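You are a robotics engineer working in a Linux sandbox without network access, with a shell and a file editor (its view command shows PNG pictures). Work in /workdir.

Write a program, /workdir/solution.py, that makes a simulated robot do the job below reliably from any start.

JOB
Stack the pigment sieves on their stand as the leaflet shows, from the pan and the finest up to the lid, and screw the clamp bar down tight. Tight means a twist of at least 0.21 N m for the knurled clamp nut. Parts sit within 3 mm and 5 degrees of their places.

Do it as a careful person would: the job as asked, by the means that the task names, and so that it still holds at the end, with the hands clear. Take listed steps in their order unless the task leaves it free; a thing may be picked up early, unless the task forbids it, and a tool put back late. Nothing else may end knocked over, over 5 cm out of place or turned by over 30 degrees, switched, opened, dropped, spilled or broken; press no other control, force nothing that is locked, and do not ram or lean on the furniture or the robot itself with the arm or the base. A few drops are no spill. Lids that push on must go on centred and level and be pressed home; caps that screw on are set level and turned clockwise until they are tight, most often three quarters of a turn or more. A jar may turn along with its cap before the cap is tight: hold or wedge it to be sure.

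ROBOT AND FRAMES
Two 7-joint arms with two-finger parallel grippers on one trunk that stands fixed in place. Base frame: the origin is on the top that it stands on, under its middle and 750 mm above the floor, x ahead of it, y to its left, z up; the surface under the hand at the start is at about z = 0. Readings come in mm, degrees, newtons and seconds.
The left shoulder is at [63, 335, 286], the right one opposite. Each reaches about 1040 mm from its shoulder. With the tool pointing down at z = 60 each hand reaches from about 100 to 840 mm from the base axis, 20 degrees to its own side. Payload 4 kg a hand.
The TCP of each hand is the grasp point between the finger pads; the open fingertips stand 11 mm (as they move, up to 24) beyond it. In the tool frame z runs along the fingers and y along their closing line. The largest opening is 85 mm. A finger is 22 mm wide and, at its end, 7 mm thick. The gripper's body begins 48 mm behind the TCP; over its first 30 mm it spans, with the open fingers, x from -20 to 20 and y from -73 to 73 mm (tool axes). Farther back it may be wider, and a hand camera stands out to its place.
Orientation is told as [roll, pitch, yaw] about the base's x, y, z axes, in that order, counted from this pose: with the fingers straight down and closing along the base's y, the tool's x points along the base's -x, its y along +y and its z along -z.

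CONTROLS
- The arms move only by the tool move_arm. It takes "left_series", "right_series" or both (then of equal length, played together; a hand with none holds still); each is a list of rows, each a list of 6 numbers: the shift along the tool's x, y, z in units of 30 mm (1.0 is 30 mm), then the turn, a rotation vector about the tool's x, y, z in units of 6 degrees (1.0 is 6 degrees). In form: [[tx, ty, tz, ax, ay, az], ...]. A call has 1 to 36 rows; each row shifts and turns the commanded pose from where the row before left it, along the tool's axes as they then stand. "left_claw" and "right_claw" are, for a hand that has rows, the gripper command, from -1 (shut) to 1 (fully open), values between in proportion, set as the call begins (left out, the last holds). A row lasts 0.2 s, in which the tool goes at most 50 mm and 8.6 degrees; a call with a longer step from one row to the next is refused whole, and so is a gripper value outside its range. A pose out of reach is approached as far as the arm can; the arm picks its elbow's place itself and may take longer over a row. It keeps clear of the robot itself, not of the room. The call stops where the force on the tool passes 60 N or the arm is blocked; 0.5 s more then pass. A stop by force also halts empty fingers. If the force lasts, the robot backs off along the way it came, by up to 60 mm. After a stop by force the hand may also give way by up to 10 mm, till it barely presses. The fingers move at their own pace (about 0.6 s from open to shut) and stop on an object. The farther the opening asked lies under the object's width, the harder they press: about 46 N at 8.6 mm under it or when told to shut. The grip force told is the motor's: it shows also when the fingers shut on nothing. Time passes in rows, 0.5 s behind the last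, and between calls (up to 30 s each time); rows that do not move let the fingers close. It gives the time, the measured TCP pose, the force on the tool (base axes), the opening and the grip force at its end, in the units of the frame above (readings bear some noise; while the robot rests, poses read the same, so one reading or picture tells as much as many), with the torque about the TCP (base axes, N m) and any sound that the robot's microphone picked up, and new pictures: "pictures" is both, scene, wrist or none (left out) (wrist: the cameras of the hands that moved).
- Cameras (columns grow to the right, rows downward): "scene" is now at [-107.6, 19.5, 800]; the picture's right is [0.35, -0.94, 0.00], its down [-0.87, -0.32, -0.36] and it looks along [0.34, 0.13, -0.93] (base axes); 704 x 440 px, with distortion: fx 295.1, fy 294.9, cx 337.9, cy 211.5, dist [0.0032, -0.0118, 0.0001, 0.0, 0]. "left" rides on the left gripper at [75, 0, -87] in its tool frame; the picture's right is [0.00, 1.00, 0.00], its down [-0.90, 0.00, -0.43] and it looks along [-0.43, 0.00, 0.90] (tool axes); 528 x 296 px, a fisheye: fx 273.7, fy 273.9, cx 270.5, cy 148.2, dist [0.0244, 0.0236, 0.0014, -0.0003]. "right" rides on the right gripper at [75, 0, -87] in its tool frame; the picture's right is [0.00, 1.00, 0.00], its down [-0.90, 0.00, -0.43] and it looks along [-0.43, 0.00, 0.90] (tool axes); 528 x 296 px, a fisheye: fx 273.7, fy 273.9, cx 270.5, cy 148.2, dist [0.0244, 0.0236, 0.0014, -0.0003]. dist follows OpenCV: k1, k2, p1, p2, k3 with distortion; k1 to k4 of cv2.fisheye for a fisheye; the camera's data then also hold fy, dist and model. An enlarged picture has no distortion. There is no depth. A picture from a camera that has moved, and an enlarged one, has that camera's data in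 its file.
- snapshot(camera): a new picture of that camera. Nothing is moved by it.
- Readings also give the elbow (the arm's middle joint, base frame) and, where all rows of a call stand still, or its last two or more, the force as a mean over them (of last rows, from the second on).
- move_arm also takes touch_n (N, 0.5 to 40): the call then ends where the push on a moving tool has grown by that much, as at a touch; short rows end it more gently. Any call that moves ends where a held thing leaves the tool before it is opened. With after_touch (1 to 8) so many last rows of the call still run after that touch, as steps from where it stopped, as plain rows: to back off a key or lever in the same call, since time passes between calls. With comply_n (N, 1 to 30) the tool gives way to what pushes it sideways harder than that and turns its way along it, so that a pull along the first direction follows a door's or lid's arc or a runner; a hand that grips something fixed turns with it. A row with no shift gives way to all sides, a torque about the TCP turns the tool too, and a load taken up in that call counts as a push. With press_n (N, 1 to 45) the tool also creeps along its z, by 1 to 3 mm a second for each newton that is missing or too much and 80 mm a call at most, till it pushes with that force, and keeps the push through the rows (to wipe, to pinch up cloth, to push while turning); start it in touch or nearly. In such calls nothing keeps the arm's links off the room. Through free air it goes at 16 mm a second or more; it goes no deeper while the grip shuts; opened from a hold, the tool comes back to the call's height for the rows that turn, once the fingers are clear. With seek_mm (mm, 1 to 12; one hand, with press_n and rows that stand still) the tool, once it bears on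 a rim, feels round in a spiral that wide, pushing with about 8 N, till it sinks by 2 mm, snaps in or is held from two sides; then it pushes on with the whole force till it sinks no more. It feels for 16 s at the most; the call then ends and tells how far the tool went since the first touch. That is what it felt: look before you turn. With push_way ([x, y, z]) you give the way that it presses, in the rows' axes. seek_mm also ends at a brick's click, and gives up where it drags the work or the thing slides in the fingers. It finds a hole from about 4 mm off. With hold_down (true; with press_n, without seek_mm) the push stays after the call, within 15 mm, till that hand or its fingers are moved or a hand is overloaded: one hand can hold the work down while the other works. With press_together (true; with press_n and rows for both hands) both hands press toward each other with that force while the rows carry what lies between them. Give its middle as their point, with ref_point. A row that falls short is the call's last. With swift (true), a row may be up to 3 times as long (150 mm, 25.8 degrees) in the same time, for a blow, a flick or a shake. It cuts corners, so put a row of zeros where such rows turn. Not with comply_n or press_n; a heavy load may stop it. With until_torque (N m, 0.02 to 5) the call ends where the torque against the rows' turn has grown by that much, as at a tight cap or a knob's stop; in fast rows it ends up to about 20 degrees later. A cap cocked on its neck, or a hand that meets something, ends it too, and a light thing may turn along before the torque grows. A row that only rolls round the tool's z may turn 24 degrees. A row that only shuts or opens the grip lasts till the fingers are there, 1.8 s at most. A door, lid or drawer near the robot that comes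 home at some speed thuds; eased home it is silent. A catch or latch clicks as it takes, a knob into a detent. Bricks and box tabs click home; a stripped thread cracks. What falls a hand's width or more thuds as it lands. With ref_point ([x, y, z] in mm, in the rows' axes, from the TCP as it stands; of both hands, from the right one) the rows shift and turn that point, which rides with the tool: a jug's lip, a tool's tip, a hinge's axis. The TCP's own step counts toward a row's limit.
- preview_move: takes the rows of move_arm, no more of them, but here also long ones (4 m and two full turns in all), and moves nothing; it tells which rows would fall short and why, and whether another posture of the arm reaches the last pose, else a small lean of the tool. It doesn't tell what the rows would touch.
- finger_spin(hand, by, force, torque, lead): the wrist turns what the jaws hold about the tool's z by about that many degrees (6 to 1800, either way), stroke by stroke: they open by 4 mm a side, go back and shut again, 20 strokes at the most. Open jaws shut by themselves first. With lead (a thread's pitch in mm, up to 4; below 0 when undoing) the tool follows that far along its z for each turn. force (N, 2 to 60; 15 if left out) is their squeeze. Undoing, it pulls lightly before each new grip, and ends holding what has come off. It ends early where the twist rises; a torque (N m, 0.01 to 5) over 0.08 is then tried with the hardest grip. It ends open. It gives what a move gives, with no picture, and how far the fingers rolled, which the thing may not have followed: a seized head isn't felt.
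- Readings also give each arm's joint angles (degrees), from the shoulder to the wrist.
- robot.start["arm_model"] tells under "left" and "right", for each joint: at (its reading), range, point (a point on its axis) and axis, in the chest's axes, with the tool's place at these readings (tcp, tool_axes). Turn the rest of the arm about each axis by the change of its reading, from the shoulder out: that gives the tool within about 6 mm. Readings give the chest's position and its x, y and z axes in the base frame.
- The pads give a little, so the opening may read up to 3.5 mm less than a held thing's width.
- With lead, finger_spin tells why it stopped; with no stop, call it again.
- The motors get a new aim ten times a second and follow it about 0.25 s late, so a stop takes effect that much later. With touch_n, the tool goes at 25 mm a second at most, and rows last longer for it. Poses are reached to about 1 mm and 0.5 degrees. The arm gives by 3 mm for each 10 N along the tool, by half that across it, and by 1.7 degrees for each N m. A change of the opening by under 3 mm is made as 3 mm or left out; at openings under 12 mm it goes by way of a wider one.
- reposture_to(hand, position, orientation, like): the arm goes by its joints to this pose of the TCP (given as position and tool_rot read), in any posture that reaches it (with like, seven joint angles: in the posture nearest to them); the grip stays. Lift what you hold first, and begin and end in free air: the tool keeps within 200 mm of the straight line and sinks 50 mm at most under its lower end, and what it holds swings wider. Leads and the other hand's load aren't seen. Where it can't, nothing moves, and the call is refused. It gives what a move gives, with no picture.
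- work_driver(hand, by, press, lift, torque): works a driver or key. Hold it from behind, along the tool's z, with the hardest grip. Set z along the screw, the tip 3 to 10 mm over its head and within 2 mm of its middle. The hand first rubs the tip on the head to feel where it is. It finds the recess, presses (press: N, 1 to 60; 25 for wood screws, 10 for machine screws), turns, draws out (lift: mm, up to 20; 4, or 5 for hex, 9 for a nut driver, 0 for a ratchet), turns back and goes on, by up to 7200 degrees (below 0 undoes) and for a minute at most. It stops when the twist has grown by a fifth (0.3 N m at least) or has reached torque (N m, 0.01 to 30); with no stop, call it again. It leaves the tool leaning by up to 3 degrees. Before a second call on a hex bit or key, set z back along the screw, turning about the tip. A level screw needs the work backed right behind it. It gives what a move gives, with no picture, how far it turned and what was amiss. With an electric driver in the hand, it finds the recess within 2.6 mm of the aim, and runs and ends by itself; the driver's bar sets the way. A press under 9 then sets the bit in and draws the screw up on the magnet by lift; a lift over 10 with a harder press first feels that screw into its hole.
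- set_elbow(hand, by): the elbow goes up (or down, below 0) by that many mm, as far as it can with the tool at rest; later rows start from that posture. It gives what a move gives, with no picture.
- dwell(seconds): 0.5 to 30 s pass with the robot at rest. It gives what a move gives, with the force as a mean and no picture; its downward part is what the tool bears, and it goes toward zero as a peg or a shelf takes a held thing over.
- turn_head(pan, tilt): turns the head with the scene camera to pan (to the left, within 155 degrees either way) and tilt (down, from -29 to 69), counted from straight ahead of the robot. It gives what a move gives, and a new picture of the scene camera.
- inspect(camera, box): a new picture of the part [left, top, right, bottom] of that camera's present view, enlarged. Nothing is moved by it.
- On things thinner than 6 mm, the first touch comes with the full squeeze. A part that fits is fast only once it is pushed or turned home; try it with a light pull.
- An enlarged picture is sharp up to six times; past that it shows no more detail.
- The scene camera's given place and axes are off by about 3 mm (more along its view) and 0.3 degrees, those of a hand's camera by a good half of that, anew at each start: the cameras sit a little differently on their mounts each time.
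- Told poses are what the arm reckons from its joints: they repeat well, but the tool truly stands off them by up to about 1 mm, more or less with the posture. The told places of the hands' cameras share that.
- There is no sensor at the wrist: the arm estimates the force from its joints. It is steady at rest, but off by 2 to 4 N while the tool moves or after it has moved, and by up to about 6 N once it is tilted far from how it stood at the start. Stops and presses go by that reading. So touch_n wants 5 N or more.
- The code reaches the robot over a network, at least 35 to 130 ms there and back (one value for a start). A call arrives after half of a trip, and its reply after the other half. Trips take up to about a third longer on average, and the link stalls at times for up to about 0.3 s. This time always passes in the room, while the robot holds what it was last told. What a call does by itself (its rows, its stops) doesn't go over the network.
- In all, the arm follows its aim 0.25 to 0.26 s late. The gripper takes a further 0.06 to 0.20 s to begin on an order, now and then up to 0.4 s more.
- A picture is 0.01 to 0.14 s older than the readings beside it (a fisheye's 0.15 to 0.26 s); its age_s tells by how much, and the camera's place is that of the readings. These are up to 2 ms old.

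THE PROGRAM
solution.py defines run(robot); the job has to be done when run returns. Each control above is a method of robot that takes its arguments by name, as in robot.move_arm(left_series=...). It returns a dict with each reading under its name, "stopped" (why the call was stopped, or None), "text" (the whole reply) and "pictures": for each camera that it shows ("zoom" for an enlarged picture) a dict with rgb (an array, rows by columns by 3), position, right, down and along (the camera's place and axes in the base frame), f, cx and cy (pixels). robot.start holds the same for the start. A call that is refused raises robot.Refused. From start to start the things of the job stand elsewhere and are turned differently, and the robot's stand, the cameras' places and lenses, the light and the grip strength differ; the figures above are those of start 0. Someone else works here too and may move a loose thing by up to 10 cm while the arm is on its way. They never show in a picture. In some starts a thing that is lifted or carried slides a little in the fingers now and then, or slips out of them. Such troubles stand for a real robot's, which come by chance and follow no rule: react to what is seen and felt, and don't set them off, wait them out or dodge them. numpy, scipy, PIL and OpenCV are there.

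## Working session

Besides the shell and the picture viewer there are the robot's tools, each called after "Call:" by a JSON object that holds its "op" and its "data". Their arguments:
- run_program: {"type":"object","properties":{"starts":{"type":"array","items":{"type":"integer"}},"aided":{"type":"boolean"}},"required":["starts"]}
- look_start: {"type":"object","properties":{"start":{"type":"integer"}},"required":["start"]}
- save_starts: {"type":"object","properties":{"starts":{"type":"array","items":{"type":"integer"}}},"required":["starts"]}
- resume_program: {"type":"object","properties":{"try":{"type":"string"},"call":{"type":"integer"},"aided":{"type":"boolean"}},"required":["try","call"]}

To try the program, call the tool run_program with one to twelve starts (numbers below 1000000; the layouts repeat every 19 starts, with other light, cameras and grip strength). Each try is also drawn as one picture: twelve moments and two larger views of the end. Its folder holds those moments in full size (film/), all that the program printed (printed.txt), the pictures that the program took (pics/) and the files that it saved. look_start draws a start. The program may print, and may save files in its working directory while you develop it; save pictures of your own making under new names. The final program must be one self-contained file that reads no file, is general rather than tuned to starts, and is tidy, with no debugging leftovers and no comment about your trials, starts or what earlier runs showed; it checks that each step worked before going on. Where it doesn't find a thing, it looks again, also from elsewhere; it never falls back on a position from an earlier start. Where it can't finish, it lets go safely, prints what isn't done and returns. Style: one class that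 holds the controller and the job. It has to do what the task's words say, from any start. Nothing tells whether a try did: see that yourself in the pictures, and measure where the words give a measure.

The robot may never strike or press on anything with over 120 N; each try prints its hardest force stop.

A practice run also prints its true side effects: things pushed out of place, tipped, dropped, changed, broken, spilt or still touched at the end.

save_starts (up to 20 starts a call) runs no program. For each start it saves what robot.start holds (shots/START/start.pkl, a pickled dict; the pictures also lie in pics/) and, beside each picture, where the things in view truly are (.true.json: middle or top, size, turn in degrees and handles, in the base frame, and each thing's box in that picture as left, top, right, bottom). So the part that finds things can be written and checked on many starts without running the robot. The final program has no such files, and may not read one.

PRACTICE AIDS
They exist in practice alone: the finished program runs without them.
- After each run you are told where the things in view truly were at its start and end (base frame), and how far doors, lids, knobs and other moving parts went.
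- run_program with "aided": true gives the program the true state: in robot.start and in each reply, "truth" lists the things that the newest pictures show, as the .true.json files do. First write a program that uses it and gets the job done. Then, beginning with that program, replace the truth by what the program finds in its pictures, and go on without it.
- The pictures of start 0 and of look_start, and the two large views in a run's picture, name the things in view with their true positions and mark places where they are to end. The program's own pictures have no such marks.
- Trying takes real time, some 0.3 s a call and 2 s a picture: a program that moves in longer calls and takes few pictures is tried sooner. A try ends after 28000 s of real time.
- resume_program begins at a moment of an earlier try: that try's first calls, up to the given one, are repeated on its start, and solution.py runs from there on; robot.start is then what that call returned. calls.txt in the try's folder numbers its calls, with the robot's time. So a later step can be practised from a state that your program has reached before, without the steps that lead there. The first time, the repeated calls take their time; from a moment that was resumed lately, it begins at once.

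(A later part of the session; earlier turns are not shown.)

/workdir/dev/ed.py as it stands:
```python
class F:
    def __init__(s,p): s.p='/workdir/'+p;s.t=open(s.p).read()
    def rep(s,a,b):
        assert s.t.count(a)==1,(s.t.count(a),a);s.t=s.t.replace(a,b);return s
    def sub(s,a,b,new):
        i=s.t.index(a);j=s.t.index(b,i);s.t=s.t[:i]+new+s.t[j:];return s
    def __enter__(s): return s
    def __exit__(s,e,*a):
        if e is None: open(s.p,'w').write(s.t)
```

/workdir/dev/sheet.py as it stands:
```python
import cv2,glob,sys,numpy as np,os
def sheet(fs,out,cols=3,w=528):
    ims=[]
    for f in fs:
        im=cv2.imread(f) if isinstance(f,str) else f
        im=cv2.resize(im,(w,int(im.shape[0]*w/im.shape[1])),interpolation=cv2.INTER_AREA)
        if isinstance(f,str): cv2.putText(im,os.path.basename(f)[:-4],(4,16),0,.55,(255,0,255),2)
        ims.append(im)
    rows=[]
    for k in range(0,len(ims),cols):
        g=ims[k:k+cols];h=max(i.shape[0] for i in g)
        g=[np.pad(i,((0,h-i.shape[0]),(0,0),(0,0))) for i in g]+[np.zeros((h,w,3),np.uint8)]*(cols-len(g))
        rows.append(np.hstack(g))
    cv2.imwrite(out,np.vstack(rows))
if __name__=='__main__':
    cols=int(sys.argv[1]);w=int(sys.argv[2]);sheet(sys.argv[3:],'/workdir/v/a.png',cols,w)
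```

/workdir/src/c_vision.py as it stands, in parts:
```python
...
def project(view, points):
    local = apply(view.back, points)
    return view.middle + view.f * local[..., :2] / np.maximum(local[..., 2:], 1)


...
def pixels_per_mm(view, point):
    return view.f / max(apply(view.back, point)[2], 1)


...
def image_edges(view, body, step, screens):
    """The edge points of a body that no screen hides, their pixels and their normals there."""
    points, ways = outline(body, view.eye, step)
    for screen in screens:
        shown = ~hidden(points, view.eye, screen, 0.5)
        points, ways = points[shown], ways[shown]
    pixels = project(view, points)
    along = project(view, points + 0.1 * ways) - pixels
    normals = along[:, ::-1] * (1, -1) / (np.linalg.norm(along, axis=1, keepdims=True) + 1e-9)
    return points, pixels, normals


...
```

View /workdir/v/a.png

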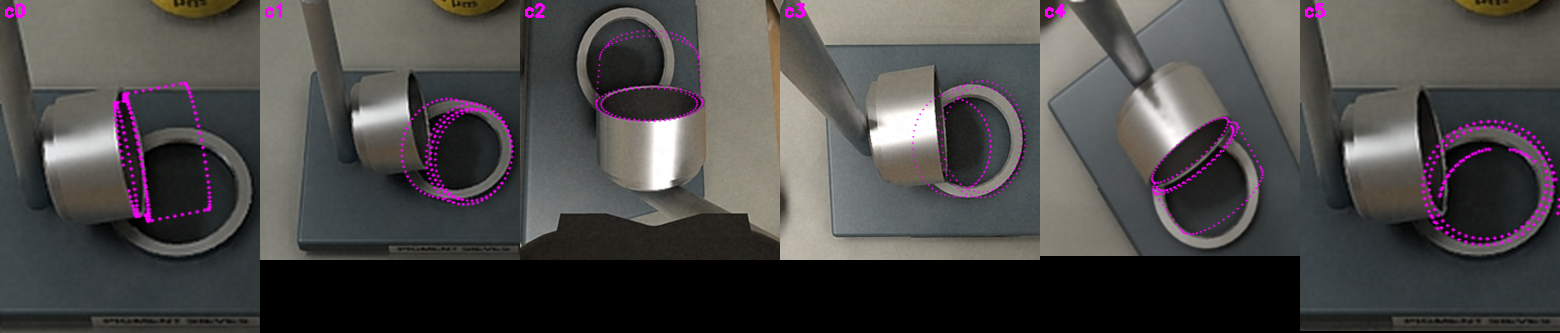

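```bash
cd /workdir/dev && export OMP_NUM_THREADS=1 OPENBLAS_NUM_THREADS=1 && cp ../src/c_vision.py /tmp/c_vision_before.py && python3 - <<'E'
from ed import F
with F('src/c_vision.py') as f:
    f.rep('''    """The edge points of a body that no screen hides, their pixels and their normals there."""''','''    """The edge points of a body that no screen hides, their pixels and their normals there.

    Where several edges fall together in the picture, only one of them counts.
    """''')
    f.rep('''    pixels = project(view, points)
    along = project''','''    pixels = project(view, points)
    cells = np.rint(pixels / (0.6 * step * pixels_per_mm(view, body[1][:3, 3]))) @ (1, 1j)
    single = np.unique(cells, return_index=True)[1]
    points, ways, pixels = points[single], ways[single], pixels[single]
    along = project''')
E
python3 /tmp/t.py; cd ..; python3 dev/sheet.py 6 260 /tmp/c[0-5].png
```

```text
bigU 0.66/0.66/101 0.67/0.67/129 0.74/0.74/149 0.74/0.77/163 0.77/0.78/164 0.79/0.82/181 0.79/0.85/187 0.80/0.84/187 0.81/0.83/178
lidU 0.75/0.76/94 0.84/0.85/116 0.84/0.86/111
bigO 0.69/0.74/121 0.79/0.85/152 0.83/0.85/159
lidO 0.72/0.75/105 0.79/0.83/131 0.80/0.80/119
nutU 0.50/0.56/26 0.64/0.67/42 0.64/0.68/42 0.65/0.72/46 0.66/0.69/43 0.66/0.70/47 0.68/0.75/46 0.69/0.70/46 0.71/0.74/47
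nutL 0.56/0.59/46 0.64/0.64/55 0.65/0.66/59 0.67/0.68/52 0.71/0.76/53 0.75/0.81/52 0.83/0.88/41
big- 0.15/0.48/17 0.17/0.29/-2 0.41/0.41/12
false 11 0.22/0.23/-11 [354. -35.  58.] 69 | false 12 0.46/0.45/42 [187. 194.  21.] 159 | false 13 0.39/0.41/19 [287.  72.  30.] 94 | false 14 0.42/0.40/15 [213. -48.  19.] 82 | false 15 0.32/0.26/-6 [214. -43.  37.] 110 | false 16 0.38/0.31/1 [201. -40.  29.] 93 | false 17 0.00/0.33/6 [ -49. -213.   32.] 94 | false 18 0.38/0.40/21 [312. -30.  41.] 81 | false 19 0.57/0.54/34 [354. -21.  50.] 95 | false 20 0.48/0.49/30 [393. 102.  56.] 58 | false 21 0.48/0.47/34 [354. 138.  46.] 65 | false 22 0.32/0.38/18 [311. 185.  36.] 24 | false 23 0.60/0.56/37 [307. -26.  75.] 90 | false 24 0.51/0.48/28 [205. -54.  12.] 119 | false 25 0.25/0.31/1 [197. -40.  43.] 91 | false 26 0.56/0.52/34 [206. -53.   8.] 107 | false 27 0.46/0.46/22 [219. -36.  54.] 66 | false 28 0.52/0.52/34 [206. -53.  10.] 110 | false 29 0.22/0.25/-7 [234. -26.  52.] 41 | false 30 0.52/0.51/33 [206. -54.  10.] 111 | 
true scene 106.7 0.41/0.44/34 [329.  46.  36.] 10 ppmm 1.1 [[19.0, 23.0]]
true scene 106.7 0.42/0.44/33 [329.  46.  35.] 10 ppmm 1.1 [[18.0, 23.0]]
true left 139.5 0.48/0.50/47 [326.  59.  48.] 68 ppmm 1.6 [[-33.0, 41.0], [37.0, 43.0]]
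true left 170.9 0.37/0.40/35 [325.  55.  47.] 27 ppmm 1.7 [[16.0, 23.0]]
true right 221.5 0.44/0.51/51 [334.  58.  57.] 109 ppmm 1.4 [[11.0, 48.0], [-15.0, 48.0], [0.0, 32.0]]
true scene 257.5 0.42/0.44/35 [330.  46.  35.] 11 ppmm 1.1 [[21.0, 24.0]]
```

```bash
cd /workdir && cat dev/cfg.json && wc -l src/*.py && cat src/a_head.py src/b_geom.py
```

```text
{"hook":"wrong.py","p":0.5,"marks":[1,7,8,9]}
   93 src/a_head.py
  264 src/b_geom.py
  261 src/c_vision.py
  761 src/d_robot.py
 1379 total
"""Stack the pigment sieves on their stand and screw the clamp bar down.

Lengths are in mm and angles in degrees. A pose is a 4 x 4 matrix in the base frame. A shape is
a tuple of tubes and boxes, and a body is a pair of a shape and a pose. The same shapes serve to
find things by their edges in the pictures and to keep the hands clear of them.
"""
from collections import namedtuple
from contextlib import suppress
from functools import lru_cache
from types import SimpleNamespace

import cv2
import numpy as np
from scipy.ndimage import map_coordinates, maximum_filter
from scipy.optimize import least_squares
from scipy.spatial.transform import Rotation

# ------------------------------------------------------------------------------------ shapes

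Solid = namedtuple("Solid", "round a b low high x y")
Fit = namedtuple("Fit", "score pose")


def tube(outer, inner, low, high, x=0.0, y=0.0):
    return Solid(True, outer, inner, low, high, x, y)


def box(half_x, half_y, low, high, x=0.0, y=0.0):
    return Solid(False, half_x, half_y, low, high, x, y)


POST_X = 60.0
SIEVE = (tube(27, 24.4, -7.6, 14), tube(24.2, 0, -12, -7.6))
PAN = (tube(27, 24.5, -9.5, 16), tube(24.2, 0, -14, -9.3))
LID = (tube(11.8, 0, -2.5, 10.4), tube(27, 0, -4.8, -2.5), tube(24, 0, -9.7, -4.8))
BAR = (box(75.7, 11.8, -5.8, 6), tube(4.55, 0, 6, 6, -POST_X), tube(4.55, 0, 6, 6, POST_X))
NUT = (tube(13.8, 4.2, -3, 7), tube(8, 4.2, -7, -3))
STUDS = (tube(4, 0, 184, 208, -POST_X), tube(4, 0, 184, 208, POST_X))
STAND = (tube(31.2, 24.9, 25, 31), tube(6.5, 0, 25, 184, -POST_X), tube(6.5, 0, 25, 184, POST_X), *STUDS)
PLATE = (box(85, 55, 11, 25),)
BOARD = (box(360, 150, 0, 11),)
LEAFLET = (box(210, 96, 0, 2), box(210, 1, 2, 265, 0, -93))
LEAFLET_LEAN = np.array([[1, 0, 0, 0], [0, 1, 0.577, 0], [0, 0, 1, 0], [0, 0, 0, 1]])
TABLE = (box(2000, 2000, -100, 0),)
CLUTTER = (box(2000, 2000, -100, 45),)

# A tint is a hue, how far the hue may be off, and the least and most saturation.
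STEEL = (0, 180, 0.0, 0.28)
BRASS = (39, 11, 0.5, 1.0)
SIEVE_TINTS = {"blue 45": (227, 20, 0.3, 1.0), "green 63": (118, 35, 0.22, 1.0),
               "yellow 90": (46, 12, 0.47, 1.0), "orange 125": (20, 10, 0.5, 1.0),
               "red 180": (1, 11, 0.4, 1.0)}


def make_parts():
    """The parts in the leaflet's order.

    Each has its height, the place of its middle on the stand, how far above that place it first
    meets the stand, and a grip for when it is upright and one for when it is overturned. A grip is
    the width between the fingers and how deep they reach down the sides.
    """
    def part(name, shape, tint, height, seat, entry, *grips):
        return SimpleNamespace(name=name, shape=shape, tint=tint, height=height, seat=seat,
                               entry=entry, grips=grips, width=grips[0][0], depth=grips[0][1],
                               opening=85, pose=None, seated=False, needs_turning=shape is NUT,
                               may_be_toppled=False, wrong_spots=[], misses=0, steps=0, stand_checked=False)

    return ([part("pan", PAN, STEEL, 32, shift(z=40.8), 6, (54, 14), (54, 17))]
            + [part(f"{name} um sieve", SIEVE, tint, 28, shift(z=64.7 + 21.9 * level), 6, (54, 13), (54, 17))
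               for level, (name, tint) in enumerate(SIEVE_TINTS.items())]
            + [part("lid", LID, STEEL, 22, shift(z=171.3), 6, (24, 10), (54, 15)),
               part("clamp bar", BAR, STEEL, 12, shift(z=190), 26, (24, 8.5), (24, 8.5))]
            + [part(f"{name} clamp nut", NUT, BRASS, 14, shift(x=x, z=210), 7, (28, 9), (28, 11))
               for name, x in (("first", -POST_X), ("second", POST_X))])


def tip_of(gap):
    """How far the fingertips stand beyond the TCP at this opening."""
    return np.sqrt(57.15 ** 2 - (gap / 2 - 5.1) ** 2) - 32.2


def finger_shape(gap):
    half, tip = round(gap) / 2, tip_of(round(gap))
    spread = (64 - 0.78 * half) / 2
    return tuple(solid for side in (-1, 1) for solid in (
        box(11, 3.75, tip - 38, tip, y=side * (half + 3.75)),
        box(11, 7.25, tip - 50, tip - 8, y=side * (half + 7.25)),
        box(14, spread, -92, tip - 40, y=side * (half + 2 + spread))))


WRIST_SHAPE = (box(20, 43, -100, -45), tube(37.5, 0, -190, -100), tube(48, 0, -350, -190),
               box(12.5, 17, -117, -80, x=-42.5), box(31, 13, -112, -80, x=67),
               box(21, 46, -160, -138, x=58))

# ---------------------------------------------------------------------------------- geometry


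def shift(x=0.0, y=0.0, z=0.0):
    pose = np.eye(4)
    pose[:3, 3] = x, y, z
    return pose


def turn(x=0.0, y=0.0, z=0.0):
    """The turn by this rotation vector."""
    pose = np.eye(4)
    pose[:3, :3] = Rotation.from_rotvec([x, y, z], degrees=True).as_matrix()
    return pose


def inverse(pose):
    return np.linalg.inv(pose)


def apply(pose, points):
    return np.asarray(points, float) @ pose[:3, :3].T + pose[:3, 3]


def moved_to(pose, position):
    return shift(*(position - pose[:3, 3])) @ pose


def rotation_vector(pose):
    return Rotation.from_matrix(pose[:3, :3]).as_rotvec(degrees=True)


def tilt_of(pose):
    """The angle between a pose's z and the z of the frame that it is given in."""
    return np.degrees(np.arccos(np.clip(pose[2, 2], -1, 1)))


def heading(vector):
    return np.degrees(np.arctan2(vector[1], vector[0]))


def levelled(pose):
    return shift(*pose[:2, 3]) @ turn(z=heading(pose[:, 0]))


def wrapped(angle):
    return (angle + 180) % 360 - 180


def hidden(points, eye, body, margin):
    """Which points the body, grown by the margin, hides from the eye."""
    shape, pose = body
    back = inverse(pose)
    origin = apply(back, eye)
    rays = apply(back, points) - origin
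    rays[np.abs(rays) < 1e-6] = 1e-6
    hit = np.zeros(len(points), bool)
    for solid in shape:
        centre = np.array([solid.x, solid.y, (solid.low + solid.high) / 2]) - origin
        half = np.array([solid.a, solid.a if solid.round else solid.b,
                         (solid.high - solid.low) / 2]) + margin
        middle, spread = centre / rays, half / np.abs(rays)
        enter = np.maximum((middle - spread).max(1), 0)
        leave = np.minimum((middle + spread).min(1), 1)
        through = enter < leave
        if solid.round:
            flat = rays[:, :2]
            nearest = np.clip(flat @ centre[:2] / (flat ** 2).sum(1), enter, leave)
            radii = np.linalg.norm(np.stack([nearest, enter, leave])[..., None] * flat - centre[:2],
                                   axis=2)
            through &= (radii[0] < solid.a + margin) & (radii.max(0) > solid.b - margin * (solid.b > 0))
        hit |= through
    return hit


def segment(start, end, step):
    """Points along a straight edge, each with the edge's direction."""
    start, way = np.array(start, float), np.subtract(end, start)
    length = np.linalg.norm(way)
    count = int(round(length / step))
    shares = (np.arange(count)[:, None] + 0.5) / max(count, 1)
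    return np.hstack([start + shares * way, np.tile(way / max(length, 1e-9), (count, 1))])


@lru_cache(maxsize=None)
def creases(shape, step):
    """Points along the rims and edges of a shape, each with the edge's direction."""
    edges = []
    for solid in shape:
        centre = np.array([solid.x, solid.y, 0, 0, 0, 0])
        for z in (solid.low, solid.high):
            if solid.round:
                for radius in filter(None, (solid.a, solid.b)):
                    angles = np.linspace(0, 2 * np.pi, max(12, int(6.3 * radius / step)), False)
                    cos, sin = np.cos(angles), np.sin(angles)
                    edges.append(centre + np.c_[radius * cos, radius * sin, z + 0 * cos,
                                                -sin, cos, 0 * cos])
            else:
                corners = [(solid.a, solid.b), (-solid.a, solid.b), (-solid.a, -solid.b),
                           (solid.a, -solid.b)]
                for this, other in zip(corners, corners[1:] + corners[:1]):
                    edges.append(centre + segment((*this, z), (*other, z), step))
                    edges.append(centre + segment((*this, solid.low), (*this, z), step))
    return np.vstack(edges)


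def outline(body, eye, step):
    """Points and directions of the edges and contours that a body shows to the eye."""
    shape, pose = body
    local_eye = apply(inverse(pose), eye)
    edges = [creases(shape, step)]
    for solid in shape:
        toward = local_eye[:2] - (solid.x, solid.y)
        distance = np.linalg.norm(toward)
        if solid.round and distance > solid.a:
            for side in (-1, 1):
                angle = np.arctan2(toward[1], toward[0]) + side * np.arccos(solid.a / distance)
                spot = solid.x + solid.a * np.cos(angle), solid.y + solid.a * np.sin(angle)
                pace = step / np.sin(np.arctan2(distance, abs(local_eye[2] - solid.high)))
                edges.append(segment((*spot, solid.low), (*spot, solid.high), pace))
    edges = np.vstack(edges)
    points = apply(pose, edges[:, :3])
    shown = ~hidden(points, eye, body, -0.1)
    return points[shown], edges[shown, 3:] @ pose[:3, :3].T


def distance_to(body, points):
    """How far the nearest point is from a body's filled solids; below 0 where it is inside."""
    shape, pose = body
    local = apply(inverse(pose), points)
    nearest = np.inf
    for solid in shape:
        x, y = np.abs(local[..., 0] - solid.x), np.abs(local[..., 1] - solid.y)
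        across = np.hypot(x, y) - solid.a if solid.round else np.maximum(x - solid.a, y - solid.b)
        along = np.maximum(solid.low - local[..., 2], local[..., 2] - solid.high)
        apart = np.where((across > 0) & (along > 0), np.hypot(across, along), np.maximum(across, along))
        nearest = min(nearest, apart.min())
    return nearest


@lru_cache(maxsize=None)
def skin(shape):
    """Points all over the faces of a shape, close enough that no post slips between them."""
    points = []
    for solid in shape:
        levels = np.linspace(solid.low, solid.high, 2 + int((solid.high - solid.low) / 12))
        half_y = solid.a if solid.round else solid.b
        x, y = (grid.ravel() for grid in np.meshgrid(np.linspace(-1, 1, 2 + int(solid.a / 5)),
                                                     np.linspace(-1, 1, 2 + int(half_y / 5))))
        ring = np.maximum(np.abs(x), np.abs(y))
        squeeze = ring / (np.hypot(x, y) + 1e-9) if solid.round else 1
        flat = np.c_[solid.x + solid.a * x * squeeze, solid.y + half_y * y * squeeze]
        for z in levels:
            layer = flat if z in (solid.low, solid.high) else flat[ring > 0.999]
            points.append(np.c_[layer, np.full(len(layer), z)])
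    return np.vstack(points)


def clearances(points, poses, obstacles):
    """For each obstacle, how near these points come to it as they ride through the poses."""
    swept = np.vstack([apply(pose, points) for pose in poses])
    return np.array([distance_to(body, swept) for body in obstacles])


def stacked(parts):
    """Those of the parts that are in their places, as one shape in the stand's frame."""
    return tuple(solid._replace(low=solid.low + part.seat[2, 3], high=solid.high + part.seat[2, 3],
                                x=solid.x + part.seat[0, 3])
                 for part in parts if part.seated for solid in part.shape)


def overlap(body, other):
    return min(distance_to(body, other[1][:3, 3]), distance_to(other, body[1][:3, 3])) < 6


# ------------------------------------------------------------------------------- tool poses

DOWN = turn(y=180)
WRIST = (0, 0, -309.5)


def lean_and_yaw(pose):
    """A tool pose's turn, as a turn about the vertical and then a lean (a rotation vector)."""
    axis = np.cross((0, 0, 1), -pose[:3, 2])
    lean = axis / (np.linalg.norm(axis) + 1e-12) * tilt_of(pose @ DOWN)
    return lean, heading((turn(*-lean) @ pose @ DOWN)[:, 0])


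def bearing(shoulder, pose):
    return heading(apply(pose, WRIST) - shoulder)


def twist_of(shoulder, pose):
    """How far the wrist is rolled from its middle, where the camera points away from the shoulder."""
    return wrapped(lean_and_yaw(pose)[1] - 180 - bearing(shoulder, pose))


def in_reach(shoulder, pose, spare=0.0):
    return 264 + spare < np.linalg.norm(apply(pose, WRIST) - shoulder) < 724 - spare


def between(shoulder, start, goal, shares):
    """Tool poses on the straight way to the goal, rolling the way that the wrist allows."""
    (lean, yaw), goal_lean = lean_and_yaw(start), lean_and_yaw(goal)[0]
    roll = (twist_of(shoulder, goal) - twist_of(shoulder, start)
            + wrapped(bearing(shoulder, goal) - bearing(shoulder, start)))
    return [shift(*(start + share * (goal - start))[:3, 3]) @ turn(*(lean + share * (goal_lean - lean)))
            @ turn(z=yaw + share * roll) @ DOWN for share in shares]


def way(shoulder, start, goal, stride, swing=7.5):
    """The poses from start to goal, no more than a stride and a swing apart."""
    nudged = between(shoulder, start, goal, [0.01])[0]
    angle = 100 * np.linalg.norm(rotation_vector(inverse(start) @ nudged))
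    count = int(max(np.linalg.norm((goal - start)[:3, 3]) / stride, angle / swing)) + 1
    return between(shoulder, start, goal, np.linspace(0, 1, count + 1))


def rows_through(poses):
    steps = [inverse(here) @ there for here, there in zip(poses, poses[1:])]
    return [np.r_[step[:3, 3] / 30, rotation_vector(step) / 6].tolist() for step in steps]


def grasp_pose(part, end, pitch):
    """The tool's pose as it grips a part from its end, pitched about the line between the fingers.

    The pads take the part nearer to their lower corner the more they are pitched. A part that lies
    on its side is gripped a little under its axis.
    """
    sin, cos = np.abs([np.sin(np.radians(pitch)), np.cos(np.radians(pitch))])
    pitched = DOWN @ turn(y=-pitch)
    if tilt_of(end) > 55:
        corner = 7 * np.clip(-(end @ pitched)[2, 0] / 0.6, -1, 1)
        depth, beyond = part.depth / 2, part.depth / 2 * cos + 5 * sin
    else:
        corner = 8 * np.clip(pitch / 40, -1, 1)
        depth, beyond = part.depth - (11 - abs(corner)) * sin, 0
    return end @ shift(z=part.height / 2 - depth) @ pitched @ shift(-corner, 0, beyond - tip_of(part.width))


def in_line(tool, grasp):
    """Whether the tool comes to the grasp by going along its own axis, give or take a little."""
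    error = inverse(tool) @ grasp
    return np.hypot(*error[:2, 3]) < 25 and np.trace(error[:3, :3]) > 1 + 2 * np.cos(np.radians(12))


def pitch_in(held):
    """How far a held part is turned from upright, about the line between the fingers."""
    return np.degrees(np.arctan2(-held[0, 2], -held[2, 2]))


def aligned(part, pose, seat):
    """The part's pose on the seat that takes the least turning from this pose."""
    yaw = lean_and_yaw(inverse(seat) @ pose @ DOWN)[1]
    return seat @ turn(z=180 * round(yaw / 180) if part.shape is BAR else yaw)


def sits_on(part, pose, seat):
    error = inverse(seat) @ pose
    aside, height, tilt = {NUT: (7, 3, 12), BAR: (2.8, 2.4, 6)}.get(part.shape, (2.8, 2.4, 4))
    askew = part.shape is BAR and abs(error[1, 0]) > 0.05
    return (np.hypot(*error[:2, 3]) < aside and abs(error[2, 3]) < height and tilt_of(error) < tilt
            and not askew)
```

```bash
cd /workdir && cat src/c_vision.py
```

```text
# ------------------------------------------------------------------------------------ vision


def camera_pose(picture):
    pose = shift(*picture["position"])
    axes = np.column_stack([picture["right"], picture["down"], picture["along"]])
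    pose[:3, :3] = Rotation.from_matrix(axes).as_matrix()
    return pose


def make_view(picture, correction=np.eye(4), grey=128.0):
    """An enlarged picture with its camera, whose pose is corrected and whose grey is known."""
    pose = camera_pose(picture) @ correction
    return SimpleNamespace(rgb=np.asarray(picture["rgb"], np.float32), pose=pose, eye=pose[:3, 3],
                           back=inverse(pose), f=picture["f"], grey=grey, fields={},
                           middle=np.array([picture["cx"], picture["cy"]]))


def project(view, points):
    local = apply(view.back, points)
    return view.middle + view.f * local[..., :2] / np.maximum(local[..., 2:], 1)


def lift(view, pixels, height):
    """Where the rays through these pixels meet a level plane."""
    rays = np.c_[(pixels - view.middle) / view.f, np.ones(len(pixels))] @ view.pose[:3, :3].T
    return view.eye + rays * (height - view.eye[2]) / np.minimum(rays[:, 2:], -1e-3)


def pixels_per_mm(view, point):
    return view.f / max(apply(view.back, point)[2], 1)


def in_picture(view, pixels):
    return np.all((pixels > 2) & (pixels < np.array(view.rgb.shape[1::-1]) - 3), axis=-1)


def edge_field(view, blur):
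    """Each pixel's edge as a complex number: its contrast squared, at twice its angle."""
    blur = max(1.0, round(2 * blur) / 2)
    if blur not in view.fields:
        tones = cv2.GaussianBlur(np.log(view.rgb + 20), (0, 0), blur)
        down, right = np.gradient(tones, axis=(0, 1))
        field = ((right + 1j * down) ** 2).mean(2) * blur ** 2
        field[[0, -1]] = field[:, [0, -1]] = 0
        view.fields[blur] = field / (np.abs(field) + 0.012 ** 2), field
    return view.fields[blur]


def image_edges(view, body, step, screens):
    """The edge points of a body that no screen hides, their pixels and their normals there.

    Where several edges fall together in the picture, only one of them counts.
    """
    points, ways = outline(body, view.eye, step)
    for screen in screens:
        shown = ~hidden(points, view.eye, screen, 0.5)
        points, ways = points[shown], ways[shown]
    pixels = project(view, points)
    cells = np.rint(pixels / (0.6 * step * pixels_per_mm(view, body[1][:3, 3]))) @ (1, 1j)
    single = np.unique(cells, return_index=True)[1]
    points, ways, pixels = points[single], ways[single], pixels[single]
    along = project(view, points + 0.1 * ways) - pixels
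    normals = along[:, ::-1] * (1, -1) / (np.linalg.norm(along, axis=1, keepdims=True) + 1e-9)
    return points, pixels, normals


def slide(view, body, reach, pace, screens):
    """Slides a body level by up to the reach, to where its edges agree best with the picture."""
    pose = body[1]
    scale = pixels_per_mm(view, pose[:3, 3])
    pace = max(pace, 1.2 / scale)
    field = edge_field(view, 0.7 * pace * scale)[0]
    points, pixels, normals = image_edges(view, body, 3 * pace, screens)
    steps = pace * np.arange(-(reach // pace), reach // pace + 1)
    moves = np.stack(np.meshgrid(steps, steps), -1).reshape(-1, 2)
    rates = np.stack([project(view, points + axis) - pixels for axis in np.eye(3)[:2]])
    columns, rows = (np.clip(pixels[:, k] + 0.5 + moves @ rates[..., k], 0, size - 1).astype(int)
                     for k, size in enumerate(field.shape[::-1]))
    expected = ((normals[:, 0] - 1j * normals[:, 1]) ** 2).astype(np.complex64)
    scores = (field[rows, columns] @ expected).real / max(len(pixels), 20)
    best = np.argmax(scores)
    return Fit(scores[best], shift(*moves[best]) @ pose)


def edge_offsets(view, pixels, normals, window, blur):
    """How far along each normal the picture has an edge, and how sure that is."""
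    soft, field = edge_field(view, blur)
    steps = np.linspace(-2.5, 2.5, 31) * window
    spots = (pixels[:, None] + steps[:, None] * normals[:, None]).T[::-1]
    expected = (normals[:, 0] - 1j * normals[:, 1]) ** 2
    profile = (map_coordinates(field, spots, order=1) * expected).real.T
    strength = (map_coordinates(soft, spots, order=1) * expected).real.T[:, 1:-1]
    before, here, after = profile[:, :-2], profile[:, 1:-1], profile[:, 2:]
    peak = (here > before) & (here >= after) & (strength > 0)
    bend = np.minimum(before - 2 * here + after, -1e-12)
    places = steps[1:-1] + np.clip(0.5 * (before - after) / bend, -1, 1) * (steps[1] - steps[0])
    weights = peak * strength ** 2 * np.exp(-0.5 * (places / window) ** 2)
    return (weights * places).sum(1) / (weights.sum(1) + 1e-9), weights.max(1)


def refine(view, body, slack, screens=(), windows=(1.5, 0.8, 0.4)):
    """Fits a body's pose to the edges in a picture.

    The slack tells how far the pose may be off along and about the body's own axes, the windows
    how far from its edges the picture is searched, round by round.
    """
    shape, pose = body
    axes = np.kron(np.eye(2), pose[:3, :3])
    stiffness = inverse(axes @ np.diag(np.square(slack)) @ axes.T)
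    scale = pixels_per_mm(view, pose[:3, 3])
    travelled, sure = np.zeros(6), np.zeros(1)
    for window in np.repeat(windows, 3):
        window = max(window * scale, 1.0)
        points, pixels, normals = image_edges(view, (shape, pose), 2.0, screens)
        shown = in_picture(view, pixels)
        if shown.sum() < 20:
            return Fit(0.0, pose)
        points, pixels, normals = points[shown], pixels[shown], normals[shown]
        offsets, sure = edge_offsets(view, pixels, normals, window, window / 3)
        pull = np.stack([((project(view, points + axis) - pixels) * normals).sum(1)
                         for axis in np.eye(3)], 1)
        jacobian = np.c_[pull, np.radians(np.cross(points - pose[:3, 3], pull))]
        weighted = jacobian.T * sure / (1.5 * window) ** 2
        step = np.linalg.solve(weighted @ jacobian + stiffness,
                               weighted @ offsets - stiffness @ travelled)
        travelled += step
        pose = moved_to(turn(*step[3:]) @ pose, pose[:3, 3] + step[:3])
    return Fit(sure.mean(), pose)


def evidence(view, body, screens):
    """How much of the picture's edges a body explains, less its edges that the picture lacks."""
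    scale = pixels_per_mm(view, body[1][:3, 3])
    window = max(0.4 * scale, 1.0)
    _, pixels, normals = image_edges(view, body, 1.0, screens)
    shown = in_picture(view, pixels)
    offsets, sure = edge_offsets(view, pixels[shown], normals[shown], window, window / 3)
    order = np.argsort(-sure)
    cells = np.rint((pixels[shown] + offsets[:, None] * normals[shown]) / (1.5 * scale))
    return (sure[order][np.unique(cells[order], axis=0, return_index=True)[1]] - 0.3).sum()


def search(view, shape, poses, reach, slack, screens=(), pace=1.5, tries=4, variants=lambda pose: ()):
    """The fit of a shape that has the most evidence.

    It is begun from the first pose, from the most promising of the others that stand upright, lie
    and are overturned, and at last from the variants of the best so far.
    """
    def best_of(starts, *fits):
        windows = pace * np.array([1, 0.55, 0.3])
        fits += tuple(refine(view, (shape, pose), slack, screens, windows)
                      for score, pose in starts if score > 0.35)
        return max(fits, key=lambda fit: evidence(view, (shape, fit.pose), screens),
                   default=Fit(0.0, first.pose))

    first, *others = (slide(view, (shape, pose), reach, pace, screens) for pose in poses)
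    others.sort(key=lambda fit: -fit.score)
    sides = ([fit for fit in others if tilt_of(fit.pose) // 61 == side] for side in range(3))
    best = best_of([first] + [fit for fits in sides for fit in fits[:tries]])
    return best_of([slide(view, (shape, pose), 6 * pace, pace / 2, screens)
                    for pose in variants(best.pose)], best)


def busy_spots(view, centre):
    """Places on the table where edges of all directions crowd together, as they do on a part."""
    scale = pixels_per_mm(view, centre)
    field = edge_field(view, scale)[0]
    total, real, imaginary = (cv2.GaussianBlur(layer, (0, 0), 14 * scale)
                              for layer in (np.abs(field), field.real, field.imag))
    busy = total - np.hypot(real, imaginary)
    peaks = (busy == maximum_filter(busy, 3 + int(22 * scale))) & (busy > 0.08)
    return lift(view, np.argwhere(peaks)[:, ::-1], 20.0)


def colours_at(view, points):
    pixels = project(view, points)
    columns, rows = np.rint(pixels[in_picture(view, pixels)]).astype(int).T
    return view.rgb[rows, columns]


def level_patch(centre, radius):
    steps = np.linspace(-radius, radius, 41)
    return centre + np.stack(np.meshgrid(steps, steps, [0.0]), -1).reshape(-1, 3)


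def board_grey(view, board):
    """The board's colour in this picture, which tells the camera's cast."""
    return np.median(colours_at(view, apply(board, level_patch((0, 0, 11), 130))), axis=0)


def tint_share(view, points, tint):
    """The share of these points at which the picture shows the tint; glare counts for little."""
    colours = colours_at(view, points)
    if not len(colours):
        return 0.0
    hue, saturation, _ = cv2.cvtColor(np.float32([colours / view.grey]), cv2.COLOR_RGB2HSV)[0].T
    tinted = (np.abs(wrapped(hue - tint[0])) <= tint[1]) & (saturation >= tint[2]) & (saturation <= tint[3])
    glare = np.sum(~tinted & (colours.max(1) > 225))
    return (tinted.sum() + 0.05 * glare) / (len(colours) - 0.9 * glare)


def fit_part(view, part, poses, reach, slack, screens, tries=4):
    """The best fit of a part, marked down where it is mostly hidden or the picture lacks its tint."""
    def look_alikes(pose):
        widest = max(part.shape, key=lambda solid: solid.a)
        upended = pose @ shift(z=widest.low + widest.high) @ DOWN
        return [upended, levelled(pose), levelled(upended)] * part.may_be_toppled

    score, pose = search(view, part.shape, poses, reach, slack, screens, tries=tries, variants=look_alikes)
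    patch = level_patch(pose[:3, 3], 1.6 * part.shape[0].a)
    patch = patch[hidden(2 * patch - view.eye, view.eye, (part.shape[:1], pose), -0.6)]
    shown = in_picture(view, project(view, patch))
    for screen in screens:
        shown &= ~hidden(patch, view.eye, screen, 0.5)
    return Fit(score * min(1.0, shown.sum() / max(0.4 * len(patch), 1))
               * min(1.0, tint_share(view, patch[shown], part.tint) / 0.6), pose)


def leanings(*tilts):
    """The upright pose and, for each of these tilts, poses that lean so in all directions."""
    poses = [np.eye(4)]
    for tilt in tilts:
        count = max(1, int(round(24 * np.sin(np.radians(tilt)) ** 0.8)))
        poses += [turn(z=360 * k / count) @ turn(x=tilt) for k in range(count)]
    return poses


def resting_poses(shape, spot, toppled):
    """The ways in which a part may lie at a busy spot; a bar has one of its holes there."""
    if shape is BAR:
        turns = [turn(z=angle) @ shift(x=POST_X) for angle in range(0, 360, 5)]
    elif shape is NUT:
        turns = leanings(22, 45, 90, *[135, 160, 180] * toppled)
    else:
        turns = leanings(12, 24, *[40, 65, 90, 140, 160, 180] * toppled)
    corners = creases(shape, 6.0)[:, :3]
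    return [shift(*spot[:2], spot[2] - apply(pose, corners)[:, 2].min()) @ pose for pose in turns]


def calibrate(sightings):
    """A hand camera's mounting error and the stand's pose, from the stand as seen in turned views.

    A sighting is the camera's given pose and the stand's pose as fitted with it.
    """
    marks = np.array([(x, 0, z) for x in (-POST_X, POST_X) for z in (30, 200)])
    first = sightings[0][1]

    def unpack(values):
        return (shift(*values[:3]) @ turn(*values[3:6]),
                shift(*(first[:2, 3] + values[6:8])) @ turn(z=heading(first[:, 0]) + values[8]))

    def misfit(values):
        correction, stand = unpack(values)
        errors = [apply(camera @ correction @ inverse(camera) @ seen, marks) - apply(stand, marks)
                  for camera, seen in sightings]
        return np.r_[np.ravel(errors), values[:3] / 5, values[3:6] / 0.3]

    solution = least_squares(misfit, np.zeros(9))
    return unpack(solution.x)
```

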